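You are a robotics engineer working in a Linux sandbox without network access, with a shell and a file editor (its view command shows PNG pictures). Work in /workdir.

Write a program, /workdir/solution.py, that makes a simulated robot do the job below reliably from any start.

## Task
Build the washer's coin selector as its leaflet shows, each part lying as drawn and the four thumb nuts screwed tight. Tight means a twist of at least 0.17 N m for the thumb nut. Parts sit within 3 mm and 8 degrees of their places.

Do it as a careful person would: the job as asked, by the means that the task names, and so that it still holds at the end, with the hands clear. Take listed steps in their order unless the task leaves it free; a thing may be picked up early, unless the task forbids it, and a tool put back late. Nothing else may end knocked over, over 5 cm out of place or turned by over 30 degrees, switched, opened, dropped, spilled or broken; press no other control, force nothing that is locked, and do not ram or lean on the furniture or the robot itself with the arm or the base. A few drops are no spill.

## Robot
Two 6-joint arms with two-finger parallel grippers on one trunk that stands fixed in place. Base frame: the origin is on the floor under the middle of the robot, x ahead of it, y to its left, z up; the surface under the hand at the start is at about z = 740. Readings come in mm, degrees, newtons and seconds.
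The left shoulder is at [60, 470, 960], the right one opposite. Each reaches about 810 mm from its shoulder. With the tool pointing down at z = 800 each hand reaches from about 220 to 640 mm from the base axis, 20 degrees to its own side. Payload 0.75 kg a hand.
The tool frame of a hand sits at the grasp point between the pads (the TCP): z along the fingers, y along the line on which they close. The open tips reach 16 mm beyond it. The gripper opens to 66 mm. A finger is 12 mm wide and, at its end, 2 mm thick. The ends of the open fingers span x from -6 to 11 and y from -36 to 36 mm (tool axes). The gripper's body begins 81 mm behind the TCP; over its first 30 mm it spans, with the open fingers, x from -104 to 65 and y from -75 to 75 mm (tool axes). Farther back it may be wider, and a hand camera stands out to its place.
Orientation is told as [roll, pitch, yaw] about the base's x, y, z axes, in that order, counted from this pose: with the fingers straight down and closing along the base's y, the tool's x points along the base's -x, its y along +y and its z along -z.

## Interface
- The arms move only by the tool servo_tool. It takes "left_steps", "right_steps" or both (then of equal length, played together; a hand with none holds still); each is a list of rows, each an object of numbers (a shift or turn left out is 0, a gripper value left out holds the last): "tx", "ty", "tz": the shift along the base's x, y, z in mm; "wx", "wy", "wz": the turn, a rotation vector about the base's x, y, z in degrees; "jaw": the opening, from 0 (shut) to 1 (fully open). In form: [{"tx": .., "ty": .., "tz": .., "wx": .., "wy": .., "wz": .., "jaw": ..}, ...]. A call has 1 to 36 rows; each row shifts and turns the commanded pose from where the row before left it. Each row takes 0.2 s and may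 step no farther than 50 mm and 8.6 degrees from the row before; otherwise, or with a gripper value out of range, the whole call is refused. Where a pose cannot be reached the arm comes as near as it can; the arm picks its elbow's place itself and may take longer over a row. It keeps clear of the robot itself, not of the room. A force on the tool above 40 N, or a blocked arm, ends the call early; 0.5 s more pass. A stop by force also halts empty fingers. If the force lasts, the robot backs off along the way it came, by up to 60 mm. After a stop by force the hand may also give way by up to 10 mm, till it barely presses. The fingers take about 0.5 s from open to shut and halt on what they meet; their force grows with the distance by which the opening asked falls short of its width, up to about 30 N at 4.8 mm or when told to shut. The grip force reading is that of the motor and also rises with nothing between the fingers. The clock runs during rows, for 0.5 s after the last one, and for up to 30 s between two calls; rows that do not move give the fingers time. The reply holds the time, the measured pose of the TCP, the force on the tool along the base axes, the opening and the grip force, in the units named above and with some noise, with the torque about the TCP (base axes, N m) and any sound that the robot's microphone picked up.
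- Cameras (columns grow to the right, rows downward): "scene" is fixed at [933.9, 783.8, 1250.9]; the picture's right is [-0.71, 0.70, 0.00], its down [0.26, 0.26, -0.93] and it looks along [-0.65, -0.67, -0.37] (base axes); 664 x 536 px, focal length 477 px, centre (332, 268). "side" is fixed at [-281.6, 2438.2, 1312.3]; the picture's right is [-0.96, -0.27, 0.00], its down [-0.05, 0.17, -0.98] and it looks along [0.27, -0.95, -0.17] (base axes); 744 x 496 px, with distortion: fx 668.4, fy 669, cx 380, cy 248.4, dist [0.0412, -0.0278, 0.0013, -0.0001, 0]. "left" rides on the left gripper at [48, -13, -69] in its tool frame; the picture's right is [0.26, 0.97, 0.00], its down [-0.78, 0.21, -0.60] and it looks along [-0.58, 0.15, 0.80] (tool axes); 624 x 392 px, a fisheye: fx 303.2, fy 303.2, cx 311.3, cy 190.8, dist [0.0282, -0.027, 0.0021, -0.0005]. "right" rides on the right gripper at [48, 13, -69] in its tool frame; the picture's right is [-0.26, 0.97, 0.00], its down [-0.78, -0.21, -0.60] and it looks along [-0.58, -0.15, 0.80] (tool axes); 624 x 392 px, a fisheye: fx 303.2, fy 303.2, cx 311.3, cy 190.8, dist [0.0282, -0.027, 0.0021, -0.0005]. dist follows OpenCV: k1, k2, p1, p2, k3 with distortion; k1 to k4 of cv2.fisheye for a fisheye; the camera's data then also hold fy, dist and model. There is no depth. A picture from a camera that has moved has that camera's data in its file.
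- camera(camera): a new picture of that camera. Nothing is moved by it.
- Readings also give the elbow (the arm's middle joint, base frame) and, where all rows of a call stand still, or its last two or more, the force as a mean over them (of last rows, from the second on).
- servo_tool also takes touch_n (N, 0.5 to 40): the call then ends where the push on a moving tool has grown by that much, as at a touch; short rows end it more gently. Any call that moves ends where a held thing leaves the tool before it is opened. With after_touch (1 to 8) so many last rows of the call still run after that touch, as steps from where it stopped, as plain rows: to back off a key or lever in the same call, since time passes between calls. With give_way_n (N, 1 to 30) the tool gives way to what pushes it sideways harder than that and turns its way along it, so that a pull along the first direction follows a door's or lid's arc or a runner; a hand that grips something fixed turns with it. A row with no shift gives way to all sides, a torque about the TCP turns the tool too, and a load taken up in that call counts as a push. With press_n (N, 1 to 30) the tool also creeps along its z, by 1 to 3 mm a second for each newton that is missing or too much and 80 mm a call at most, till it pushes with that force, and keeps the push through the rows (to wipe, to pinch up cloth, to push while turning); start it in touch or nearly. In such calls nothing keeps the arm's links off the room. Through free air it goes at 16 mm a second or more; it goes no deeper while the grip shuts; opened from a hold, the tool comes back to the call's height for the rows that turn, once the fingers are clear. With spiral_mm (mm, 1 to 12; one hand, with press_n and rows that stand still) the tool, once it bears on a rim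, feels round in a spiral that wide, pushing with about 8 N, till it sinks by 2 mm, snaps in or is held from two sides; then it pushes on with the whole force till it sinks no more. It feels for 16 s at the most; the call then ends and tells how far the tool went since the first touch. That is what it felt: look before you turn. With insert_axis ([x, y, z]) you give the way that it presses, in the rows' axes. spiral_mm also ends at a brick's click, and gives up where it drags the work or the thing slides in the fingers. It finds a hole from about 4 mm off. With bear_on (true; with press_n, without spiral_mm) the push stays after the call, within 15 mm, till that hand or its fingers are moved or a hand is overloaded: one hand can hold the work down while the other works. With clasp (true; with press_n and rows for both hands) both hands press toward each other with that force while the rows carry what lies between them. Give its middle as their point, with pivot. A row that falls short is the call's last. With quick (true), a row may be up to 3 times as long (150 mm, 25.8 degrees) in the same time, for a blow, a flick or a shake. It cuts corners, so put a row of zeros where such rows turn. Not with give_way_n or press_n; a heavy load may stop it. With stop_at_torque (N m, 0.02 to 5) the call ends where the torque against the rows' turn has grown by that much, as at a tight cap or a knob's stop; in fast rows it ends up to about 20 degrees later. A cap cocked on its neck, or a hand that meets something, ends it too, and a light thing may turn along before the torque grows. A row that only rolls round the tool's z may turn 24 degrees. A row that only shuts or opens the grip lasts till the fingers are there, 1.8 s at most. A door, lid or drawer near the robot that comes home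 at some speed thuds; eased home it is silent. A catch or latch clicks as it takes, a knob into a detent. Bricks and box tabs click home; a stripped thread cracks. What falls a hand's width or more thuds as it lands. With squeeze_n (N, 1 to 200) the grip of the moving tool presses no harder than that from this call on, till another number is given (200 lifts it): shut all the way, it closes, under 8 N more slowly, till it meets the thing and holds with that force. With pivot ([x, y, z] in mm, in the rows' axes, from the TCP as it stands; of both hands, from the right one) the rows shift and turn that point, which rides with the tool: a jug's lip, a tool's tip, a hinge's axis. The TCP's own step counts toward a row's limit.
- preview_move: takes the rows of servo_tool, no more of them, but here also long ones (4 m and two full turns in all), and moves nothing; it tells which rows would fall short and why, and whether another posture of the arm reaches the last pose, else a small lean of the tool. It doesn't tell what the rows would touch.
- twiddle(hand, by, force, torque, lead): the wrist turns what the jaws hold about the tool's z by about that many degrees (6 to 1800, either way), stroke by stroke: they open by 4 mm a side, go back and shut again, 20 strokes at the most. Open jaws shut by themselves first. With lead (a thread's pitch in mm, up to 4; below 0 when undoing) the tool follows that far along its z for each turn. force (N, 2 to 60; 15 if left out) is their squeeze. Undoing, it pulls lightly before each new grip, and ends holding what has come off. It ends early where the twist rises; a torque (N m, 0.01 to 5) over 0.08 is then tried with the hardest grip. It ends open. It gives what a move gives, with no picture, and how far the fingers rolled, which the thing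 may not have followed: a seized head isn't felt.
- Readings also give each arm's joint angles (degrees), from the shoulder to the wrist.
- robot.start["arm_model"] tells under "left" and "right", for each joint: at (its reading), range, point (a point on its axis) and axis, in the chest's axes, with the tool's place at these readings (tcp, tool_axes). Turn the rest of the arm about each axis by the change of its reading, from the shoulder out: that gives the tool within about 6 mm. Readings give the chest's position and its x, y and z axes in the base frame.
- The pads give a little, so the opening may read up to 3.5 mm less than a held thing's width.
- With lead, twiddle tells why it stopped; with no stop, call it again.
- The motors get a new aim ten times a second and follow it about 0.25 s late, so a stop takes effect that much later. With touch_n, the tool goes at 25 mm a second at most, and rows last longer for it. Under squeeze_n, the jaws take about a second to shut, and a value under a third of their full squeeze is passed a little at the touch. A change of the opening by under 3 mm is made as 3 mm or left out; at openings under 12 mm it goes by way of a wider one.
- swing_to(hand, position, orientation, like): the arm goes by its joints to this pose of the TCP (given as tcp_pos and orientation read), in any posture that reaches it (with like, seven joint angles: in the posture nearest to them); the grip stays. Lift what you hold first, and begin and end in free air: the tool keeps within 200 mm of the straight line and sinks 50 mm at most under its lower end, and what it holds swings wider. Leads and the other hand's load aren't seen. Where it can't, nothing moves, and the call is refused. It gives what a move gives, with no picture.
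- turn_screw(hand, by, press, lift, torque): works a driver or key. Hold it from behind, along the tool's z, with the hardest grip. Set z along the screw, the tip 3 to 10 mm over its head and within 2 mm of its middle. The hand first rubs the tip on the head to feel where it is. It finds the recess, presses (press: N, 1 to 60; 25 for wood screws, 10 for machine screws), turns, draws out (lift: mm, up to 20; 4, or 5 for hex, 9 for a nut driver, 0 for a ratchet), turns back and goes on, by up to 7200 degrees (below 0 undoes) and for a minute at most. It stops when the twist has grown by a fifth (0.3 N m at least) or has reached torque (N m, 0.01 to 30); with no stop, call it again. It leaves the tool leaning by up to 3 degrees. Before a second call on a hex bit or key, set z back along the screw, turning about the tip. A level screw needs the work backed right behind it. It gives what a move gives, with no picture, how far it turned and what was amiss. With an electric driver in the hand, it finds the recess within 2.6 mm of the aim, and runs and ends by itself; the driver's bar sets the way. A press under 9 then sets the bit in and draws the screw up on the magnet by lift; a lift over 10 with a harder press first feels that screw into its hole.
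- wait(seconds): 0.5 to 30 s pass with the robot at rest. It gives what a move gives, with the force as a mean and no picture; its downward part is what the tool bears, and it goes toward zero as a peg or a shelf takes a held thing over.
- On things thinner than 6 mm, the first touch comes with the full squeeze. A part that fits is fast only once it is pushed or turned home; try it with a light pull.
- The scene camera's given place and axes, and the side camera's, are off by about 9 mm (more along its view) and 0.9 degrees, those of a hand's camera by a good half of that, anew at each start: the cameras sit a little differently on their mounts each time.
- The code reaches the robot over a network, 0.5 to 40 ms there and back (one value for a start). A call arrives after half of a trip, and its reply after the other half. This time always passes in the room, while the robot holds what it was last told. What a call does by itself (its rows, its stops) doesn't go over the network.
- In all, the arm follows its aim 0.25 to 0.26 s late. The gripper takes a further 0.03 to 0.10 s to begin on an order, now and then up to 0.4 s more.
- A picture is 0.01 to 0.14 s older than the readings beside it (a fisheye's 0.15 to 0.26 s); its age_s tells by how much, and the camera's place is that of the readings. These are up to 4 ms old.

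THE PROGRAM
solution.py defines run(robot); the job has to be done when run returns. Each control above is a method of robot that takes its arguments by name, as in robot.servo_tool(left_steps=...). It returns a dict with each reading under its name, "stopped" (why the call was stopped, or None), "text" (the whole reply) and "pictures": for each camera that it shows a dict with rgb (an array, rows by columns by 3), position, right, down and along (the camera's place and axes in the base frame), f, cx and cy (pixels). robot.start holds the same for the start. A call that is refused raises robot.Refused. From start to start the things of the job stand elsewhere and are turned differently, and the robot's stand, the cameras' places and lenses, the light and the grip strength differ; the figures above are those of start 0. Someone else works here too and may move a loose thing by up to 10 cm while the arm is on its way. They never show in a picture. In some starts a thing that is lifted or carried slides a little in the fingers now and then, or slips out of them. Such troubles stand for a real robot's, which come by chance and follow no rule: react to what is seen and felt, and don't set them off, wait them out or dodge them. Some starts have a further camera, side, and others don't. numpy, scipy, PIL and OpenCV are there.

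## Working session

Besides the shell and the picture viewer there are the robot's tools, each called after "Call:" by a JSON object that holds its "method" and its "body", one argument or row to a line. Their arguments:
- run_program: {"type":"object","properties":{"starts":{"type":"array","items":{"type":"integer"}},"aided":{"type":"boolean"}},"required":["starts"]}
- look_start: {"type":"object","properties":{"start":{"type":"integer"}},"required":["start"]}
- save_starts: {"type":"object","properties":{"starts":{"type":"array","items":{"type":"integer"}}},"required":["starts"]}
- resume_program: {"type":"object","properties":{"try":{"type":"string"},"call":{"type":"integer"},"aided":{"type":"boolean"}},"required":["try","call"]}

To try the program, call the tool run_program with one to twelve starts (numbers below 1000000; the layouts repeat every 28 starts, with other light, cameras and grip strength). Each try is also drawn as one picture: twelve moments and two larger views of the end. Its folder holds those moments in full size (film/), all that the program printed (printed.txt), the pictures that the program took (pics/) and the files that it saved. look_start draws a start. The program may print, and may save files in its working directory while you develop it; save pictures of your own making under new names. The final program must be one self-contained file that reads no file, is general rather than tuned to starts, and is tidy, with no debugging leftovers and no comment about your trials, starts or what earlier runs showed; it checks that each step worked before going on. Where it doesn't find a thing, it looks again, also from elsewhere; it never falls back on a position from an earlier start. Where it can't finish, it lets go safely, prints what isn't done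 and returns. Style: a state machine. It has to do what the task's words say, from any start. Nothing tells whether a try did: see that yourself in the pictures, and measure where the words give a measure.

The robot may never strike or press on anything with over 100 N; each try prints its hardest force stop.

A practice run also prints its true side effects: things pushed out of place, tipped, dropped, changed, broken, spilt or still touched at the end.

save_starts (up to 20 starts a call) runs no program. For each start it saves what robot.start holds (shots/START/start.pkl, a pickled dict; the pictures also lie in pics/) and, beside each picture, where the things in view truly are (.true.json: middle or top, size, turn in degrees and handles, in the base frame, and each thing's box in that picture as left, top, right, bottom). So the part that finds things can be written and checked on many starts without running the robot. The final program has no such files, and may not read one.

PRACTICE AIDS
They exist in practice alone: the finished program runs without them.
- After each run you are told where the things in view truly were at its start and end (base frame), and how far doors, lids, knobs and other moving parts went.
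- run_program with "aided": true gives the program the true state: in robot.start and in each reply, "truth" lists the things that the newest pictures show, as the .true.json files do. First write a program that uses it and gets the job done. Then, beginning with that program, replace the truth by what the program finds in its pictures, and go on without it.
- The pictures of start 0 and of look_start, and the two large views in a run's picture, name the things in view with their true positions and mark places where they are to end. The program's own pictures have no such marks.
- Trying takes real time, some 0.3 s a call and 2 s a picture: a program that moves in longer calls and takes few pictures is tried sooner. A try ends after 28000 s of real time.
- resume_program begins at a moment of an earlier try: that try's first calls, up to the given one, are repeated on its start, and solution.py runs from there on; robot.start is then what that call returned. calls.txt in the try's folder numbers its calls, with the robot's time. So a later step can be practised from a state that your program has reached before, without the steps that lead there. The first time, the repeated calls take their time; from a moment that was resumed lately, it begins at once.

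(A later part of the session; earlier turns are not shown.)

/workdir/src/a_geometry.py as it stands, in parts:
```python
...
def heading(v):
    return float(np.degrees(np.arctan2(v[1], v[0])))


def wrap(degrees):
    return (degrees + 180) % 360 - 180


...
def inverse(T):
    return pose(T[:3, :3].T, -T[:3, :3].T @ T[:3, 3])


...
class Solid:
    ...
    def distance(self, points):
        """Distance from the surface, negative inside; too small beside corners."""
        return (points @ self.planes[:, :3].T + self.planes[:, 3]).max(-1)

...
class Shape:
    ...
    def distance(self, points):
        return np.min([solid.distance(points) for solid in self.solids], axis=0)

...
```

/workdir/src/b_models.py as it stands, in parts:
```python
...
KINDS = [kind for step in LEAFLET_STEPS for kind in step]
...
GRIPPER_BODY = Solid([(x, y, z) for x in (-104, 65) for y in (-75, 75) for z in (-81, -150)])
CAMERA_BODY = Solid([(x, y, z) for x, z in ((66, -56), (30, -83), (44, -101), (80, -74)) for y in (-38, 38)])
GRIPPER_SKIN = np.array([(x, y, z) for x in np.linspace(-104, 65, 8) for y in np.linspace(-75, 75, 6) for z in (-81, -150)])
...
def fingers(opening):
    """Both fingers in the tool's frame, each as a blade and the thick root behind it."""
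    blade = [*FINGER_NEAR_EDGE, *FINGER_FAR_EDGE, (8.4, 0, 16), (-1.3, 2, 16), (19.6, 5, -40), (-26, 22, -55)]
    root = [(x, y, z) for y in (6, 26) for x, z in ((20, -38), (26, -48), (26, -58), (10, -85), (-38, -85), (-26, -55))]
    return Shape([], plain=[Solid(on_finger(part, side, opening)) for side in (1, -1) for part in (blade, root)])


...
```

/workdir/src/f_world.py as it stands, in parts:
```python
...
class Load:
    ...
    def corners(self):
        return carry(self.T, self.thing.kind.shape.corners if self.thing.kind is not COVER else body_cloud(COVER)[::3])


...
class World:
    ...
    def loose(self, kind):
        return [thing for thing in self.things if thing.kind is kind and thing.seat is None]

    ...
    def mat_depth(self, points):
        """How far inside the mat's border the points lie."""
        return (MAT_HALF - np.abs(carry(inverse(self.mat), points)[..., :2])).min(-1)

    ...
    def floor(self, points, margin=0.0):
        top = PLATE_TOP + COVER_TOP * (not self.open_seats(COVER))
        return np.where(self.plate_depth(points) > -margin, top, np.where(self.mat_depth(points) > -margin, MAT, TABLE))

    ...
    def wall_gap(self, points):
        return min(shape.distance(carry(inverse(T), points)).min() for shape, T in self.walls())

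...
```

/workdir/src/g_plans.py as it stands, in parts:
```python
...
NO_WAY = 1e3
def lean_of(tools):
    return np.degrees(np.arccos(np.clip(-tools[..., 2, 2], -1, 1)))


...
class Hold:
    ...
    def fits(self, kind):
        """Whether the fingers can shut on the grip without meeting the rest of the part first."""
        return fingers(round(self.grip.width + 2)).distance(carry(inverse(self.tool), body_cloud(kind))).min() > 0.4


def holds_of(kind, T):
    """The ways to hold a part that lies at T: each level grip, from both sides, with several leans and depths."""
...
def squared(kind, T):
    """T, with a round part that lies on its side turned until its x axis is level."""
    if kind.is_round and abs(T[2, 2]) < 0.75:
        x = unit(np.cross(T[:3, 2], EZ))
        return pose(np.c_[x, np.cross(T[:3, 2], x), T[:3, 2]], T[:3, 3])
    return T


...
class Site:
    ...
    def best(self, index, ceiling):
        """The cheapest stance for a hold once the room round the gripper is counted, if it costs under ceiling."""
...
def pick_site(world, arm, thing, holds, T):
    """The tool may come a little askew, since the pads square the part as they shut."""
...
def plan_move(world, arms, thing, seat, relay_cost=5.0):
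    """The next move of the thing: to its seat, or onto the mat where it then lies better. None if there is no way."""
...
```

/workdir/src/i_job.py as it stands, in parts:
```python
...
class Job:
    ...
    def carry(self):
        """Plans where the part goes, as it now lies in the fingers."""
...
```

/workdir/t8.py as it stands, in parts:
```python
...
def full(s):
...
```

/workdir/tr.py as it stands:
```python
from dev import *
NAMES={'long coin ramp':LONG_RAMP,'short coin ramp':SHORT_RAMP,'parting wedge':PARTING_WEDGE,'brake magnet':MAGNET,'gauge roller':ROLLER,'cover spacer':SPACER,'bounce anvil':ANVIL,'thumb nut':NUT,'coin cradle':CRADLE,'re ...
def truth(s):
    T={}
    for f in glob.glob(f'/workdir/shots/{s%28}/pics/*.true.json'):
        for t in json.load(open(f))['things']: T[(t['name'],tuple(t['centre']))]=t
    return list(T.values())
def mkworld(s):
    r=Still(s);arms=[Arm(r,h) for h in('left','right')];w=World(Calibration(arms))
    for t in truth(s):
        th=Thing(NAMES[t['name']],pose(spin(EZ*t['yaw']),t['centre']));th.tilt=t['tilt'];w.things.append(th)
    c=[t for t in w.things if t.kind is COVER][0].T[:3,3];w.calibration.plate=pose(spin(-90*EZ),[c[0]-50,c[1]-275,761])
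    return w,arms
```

```bash
cd /workdir && cat > t20.py <<'E'
from t8 import *
def gaps(world,tool,opening,cloud):
    hand=fingers(round(opening));local=carry(inverse(tool),cloud);corners,body=carry(tool,hand.corners),carry(tool,np.r_[CAMERA_BODY.corners,GRIPPER_SKIN])
    return dict(ffloor=(corners[:,2]-world.floor(corners,3)).min()+1,bfloor=(body[:,2]-world.floor(body,25)).min()-4,fwall=world.wall_gap(corners),bwall=world.wall_gap(body)-3,fcloud=hand.distance(local).min(),bcloud=GRIPPER_BODY.distance(local).min()-3,ccloud=CAMERA_BODY.distance(local).min()-3)
def why(s):
    w,arms=full(s);out=[]
    for k in KINDS:
        things=w.loose(k);things.sort(key=lambda t:-t.T[1,3]);seats=sorted(k.seats,key=lambda T:T[0,3])
        for th,seat in zip(things,seats):
            if w.mat_depth(th.T[:3,3])<70 and not plan_move(w,arms,th,seat):
                T=squared(k,th.T);holds=holds_of(k,T);arm=min(arms,key=lambda a:np.linalg.norm(a.shoulder-T[:3,3]));src=pick_site(w,arm,th,holds,T);best=None;n=0
                for i in np.argsort(src.least):
                    if src.least[i]>=NO_WAY or not holds[i].fits(k): continue
                    for v in np.argsort(src.costs[i])[:12]:
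                        if src.costs[i,v]<NO_WAY:
                            n+=1;g=gaps(w,src.tools[i,v],min(66,holds[i].grip.width+9),src.cloud);m=min(g,key=g.get)
                            if best is None or g[m]>best[0]: best=(g[m],m,lean_of(src.tools[i,v]),holds[i].grip.width)
                out.append(f"{s} {k.name} {T[:3,3].round()} tilt {th.tilt:.0f} yaw-radial {wrap(heading(T[:,0])-heading(T[:3,3]-arm.shoulder)):.0f} d{np.linalg.norm((T[:3,3]-arm.shoulder)[:2]):.0f} depth {w.mat_depth(T[:3,3]):.0f} n{n} "+(f"gap {best[0]:.1f} {best[1]} lean {best[2]:.0f} w{best[3]}" if best else ''))
            th.seat=seat
    return out
if __name__=='__main__':
    with Pool(2) as P: print('\n'.join(sum(P.map(why,[int(a) for a in sys.argv[1:]] or range(28)),[])))
E
python3 t20.py
```

```text
2 wedge [ 640. -127.  746.] tilt 90 yaw-radial -122 d674 depth -20 n17 gap -17.3 bwall lean 32 w14
4 long ramp [614.  76. 758.] tilt 0 yaw-radial 65 d680 depth 6 n0 
6 nut [642.  67. 757.] tilt 0 yaw-radial -158 d708 depth 28 n110 gap -1.4 bfloor lean 35 w25
8 long ramp [651. 148. 747.] tilt 0 yaw-radial -90 d673 depth -31 n0 
9 cradle [ 653. -123.  747.] tilt 0 yaw-radial 33 d687 depth -33 n126 gap -9.6 bwall lean 28 w25
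10 spacer [655.  74. 748.] tilt 0 yaw-radial 63 d715 depth -35 n42 gap -6.6 ccloud lean 40 w14
12 long ramp [622. 174. 756.] tilt 19 yaw-radial 72 d635 depth -2 n0 
12 wedge [631.  36. 752.] tilt 26 yaw-radial 151 d717 depth -11 n0 
15 nut [587.  19. 757.] tilt 0 yaw-radial -102 d694 depth 33 n162 gap 0.2 fcloud lean 30 w25
17 magnet [633.  28. 747.] tilt 0 yaw-radial 127 d724 depth -13 n22 gap -12.8 ccloud lean 45 w16
18 wedge [633.  40. 758.] tilt 0 yaw-radial -93 d716 depth 37 n0 
20 nut [639. -89. 746.] tilt 0 yaw-radial -125 d693 depth -19 n134 gap -4.6 bfloor lean 30 w25
21 long ramp [ 626. -123.  755.] tilt 19 yaw-radial 95 d664 depth -6 n0 
22 wedge [660. -76. 747.] tilt 0 yaw-radial -51 d718 depth -40 n0 
23 wedge [581. -43. 747.] tilt 0 yaw-radial -2 d674 depth -11 n105 gap -1.4 ccloud lean 28 w24
24 nut [580.  18. 757.] tilt 0 yaw-radial -59 d689 depth 40 n184 gap -1.9 fcloud lean 35 w25
25 spacer [599.  12. 759.] tilt 0 yaw-radial 118 d707 depth 21 n88 gap -0.4 bcloud lean 35 w14
26 spacer [633.  37. 748.] tilt 0 yaw-radial -12 d718 depth -13 n26 gap -8.8 ccloud lean 45 w14
```

```bash
cd /workdir && ls runs/028_start27/ runs/028_start27/film | head -30; python3 - <<'E'
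import cv2,numpy as np
a=cv2.imread('start0/pics/000_scene.png');import glob
f=sorted(glob.glob('runs/028_start27/film/*'));b=cv2.imread(f[-1]);print(a.shape,b.shape,f[-1])
b=cv2.resize(b,None,fx=a.shape[0]/b.shape[0],fy=a.shape[0]/b.shape[0]);cv2.imwrite('pics/m1.png',np.hstack([a,b]))
E
```

```text
runs/028_start27/:
calls.txt
film
film.png
log.pkl
notes.txt
pics
printed.txt
solution.py
states.pkl

runs/028_start27/film:
00_0s.png
01_50s.png
02_111s.png
03_191s.png
04_310s.png
05_479s.png
06_733s.png
07_964s.png
08_1194s.png
09_1415s.png
10_1755s.png
11_2125s.png
(536, 664, 3) (400, 640, 3) runs/028_start27/film/11_2125s.png
```

View /workdir/pics/m1.png

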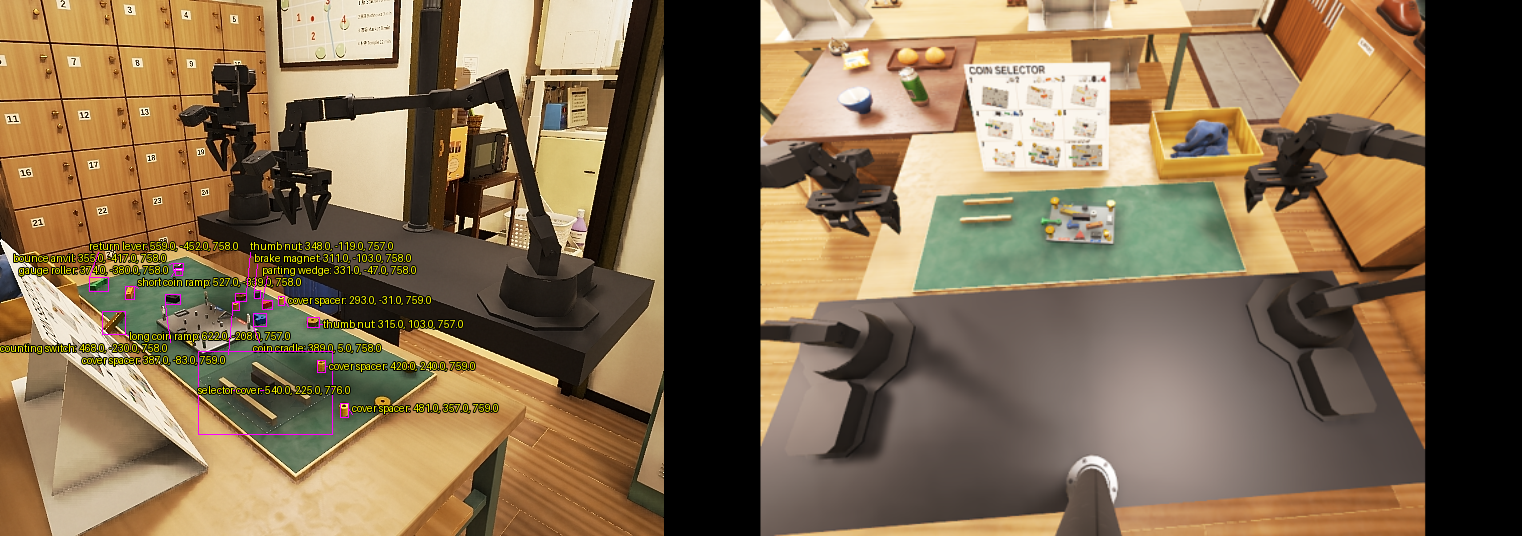

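```bash
cd /workdir; ls; wc -l src/*.py; cat x.py; cat harness.py
```

```text
Vs.pkl
Vs2.pkl
Vs3.pkl
an1.py
an2.py
an3.py
an4.py
an5.py
an6.py
an7.py
an8.py
an9.py
ba2.py
ba_finger.py
ba_parts.py
ba_plate.py
ba_plate2.py
base_exp.py
build.py
cam.py
dev.py
dg.py
ed.py
exp1.py
exp1a.py
exp2.py
exp3.py
exp4.py
exp5.py
exp6.py
harness.py
kin.py
lib0.py
old_d_arm.py
pics
places.pkl
q.py
rec.pkl
runs
shots
show.sh
solution.py
src
src_bak1
start0
sv.py
t1.py
t10.py
t11.py
t12.py
t13.py
t14.py
t15.py
t16.py
t17.py
t18.py
t19.py
t2.py
t20.py
t3.py
t4.py
t5.py
t6.py
t7.py
t8.py
t9.py
tints.pkl
tr.py
truth_tab.py
vk.py
vq.py
vw.py
vz.py
x.py
   251 src/a_geometry.py
   173 src/b_models.py
   176 src/c_vision.py
   269 src/d_arm.py
   119 src/e_calibration.py
   177 src/f_world.py
   326 src/g_plans.py
   255 src/h_finding.py
   504 src/i_job.py
  2250 total
LIMIT=1700


# ================================================================ development harness
import pickle, time, traceback
np.set_printoptions(precision=2, suppress=True, linewidth=220)
_log = []; _notes = []; _t0 = time.time(); _calls = [0]
def note(*a):
    line = f"[{_calls[0]}] " + " ".join(f"{x:.2f}" if isinstance(x, (float, np.floating)) else str(x) for x in a)
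    if not _notes: _notes.append(open("notes.txt", "w"))
    _notes[0].write(line + "\n"); _notes[0].flush()
def keep(tag, picture, items=()):
    _log.append(("keep", tag, _calls[0], picture.data.get("call"), picture.camera, picture.blockers[0][1], getattr(picture, "opening", 66.0), [(getattr(k, "name", k), T) for k, T in items]))
class Spy:
    def __init__(self, robot): self._r = robot; self.start = robot.start; self.Refused = robot.Refused; self.truth = {}
    def __getattr__(self, name):
        f = getattr(self._r, name)
        def call(**k):
            if _calls[0] >= globals().get("LIMIT", 1500): raise SystemExit("call limit")
            r = f(**k); _calls[0] += 1
            q = {a: b for a, b in r.items() if a != "pictures"}
            for cam, p in (r.get("pictures") or {}).items():
                p["call"] = _calls[0]
                q["pic"] = {**p, "rgb": cv2.imencode(".jpg", p["rgb"], [cv2.IMWRITE_JPEG_QUALITY, 97, cv2.IMWRITE_JPEG_SAMPLING_FACTOR, cv2.IMWRITE_JPEG_SAMPLING_FACTOR_444])[1]}
            _log.append((name, _calls[0], k, q))
            extra = [l for l in r["text"].split("\n") if not l.startswith(("left_", "right_", "time_s", "chest", "head pan")) and "joints allow" not in l and "stops so far" not in l]
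            if name != "camera" and (extra or r["stopped"]): note("   >>", name, " | ".join(extra)[:400])
            return r
        return call
_states = {}
_shared = {id(o): n for n, o in [((k.name, "kind"), k) for k in KINDS] + [((k.name, "seat", i), T) for k in KINDS for i, T in enumerate(k.seats)]}
_shared_back = dict([((k.name, "kind"), k) for k in KINDS] + [((k.name, "seat", i), T) for k in KINDS for i, T in enumerate(k.seats)])
_CL = ("Job", "Arm", "World", "Calibration", "Thing", "Load", "Move", "Hold", "Stance", "Grip", "Screwing", "Stroke")
import io
class _P(pickle.Pickler):
    def persistent_id(self, o):
        if isinstance(o, Spy): return ("robot",)
        if isinstance(o, type) and o.__name__ in _CL: return ("class", o.__name__)
        if isinstance(o, dict) and "pictures" in o: return ("reply", {a: b for a, b in o.items() if a != "pictures"})
        return _shared.get(id(o))
def checkpoint(job, state):
    f = io.BytesIO(); _P(f).dump((job, state.__name__)); _states[_calls[0]] = f.getvalue()
def restore(blob, robot):
    class U(pickle.Unpickler):
        def persistent_load(self, p): return robot if p[0] == "robot" else globals()[p[1]] if p[0] == "class" else p[1] if p[0] == "reply" else _shared_back[p]
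    return U(io.BytesIO(blob)).load()
_run = run
if "RESUME" in globals():
    def _run(robot):
        job, name = restore(pickle.load(open(f"/workdir/runs/{RESUME[0]}/states.pkl", "rb"))[RESUME[1]], robot); _calls[0] = RESUME[1]
        resumed(job, robot) if "resumed" in globals() else job.run(getattr(job, name))
def run(robot):
    try: _run(Spy(robot))
    except SystemExit as e: note("stop", e)
    except BaseException:
        note(traceback.format_exc()); print(traceback.format_exc()[-700:])
    finally:
        pickle.dump(_log, open("log.pkl", "wb")); pickle.dump(_states, open("states.pkl", "wb")); import resource; print("MB", resource.getrusage(0).ru_maxrss // 1024, end=" "); print(f"calls {_calls[0]} real {time.time() - _t0:.0f} cpu {time.process_time():.0f}")
```

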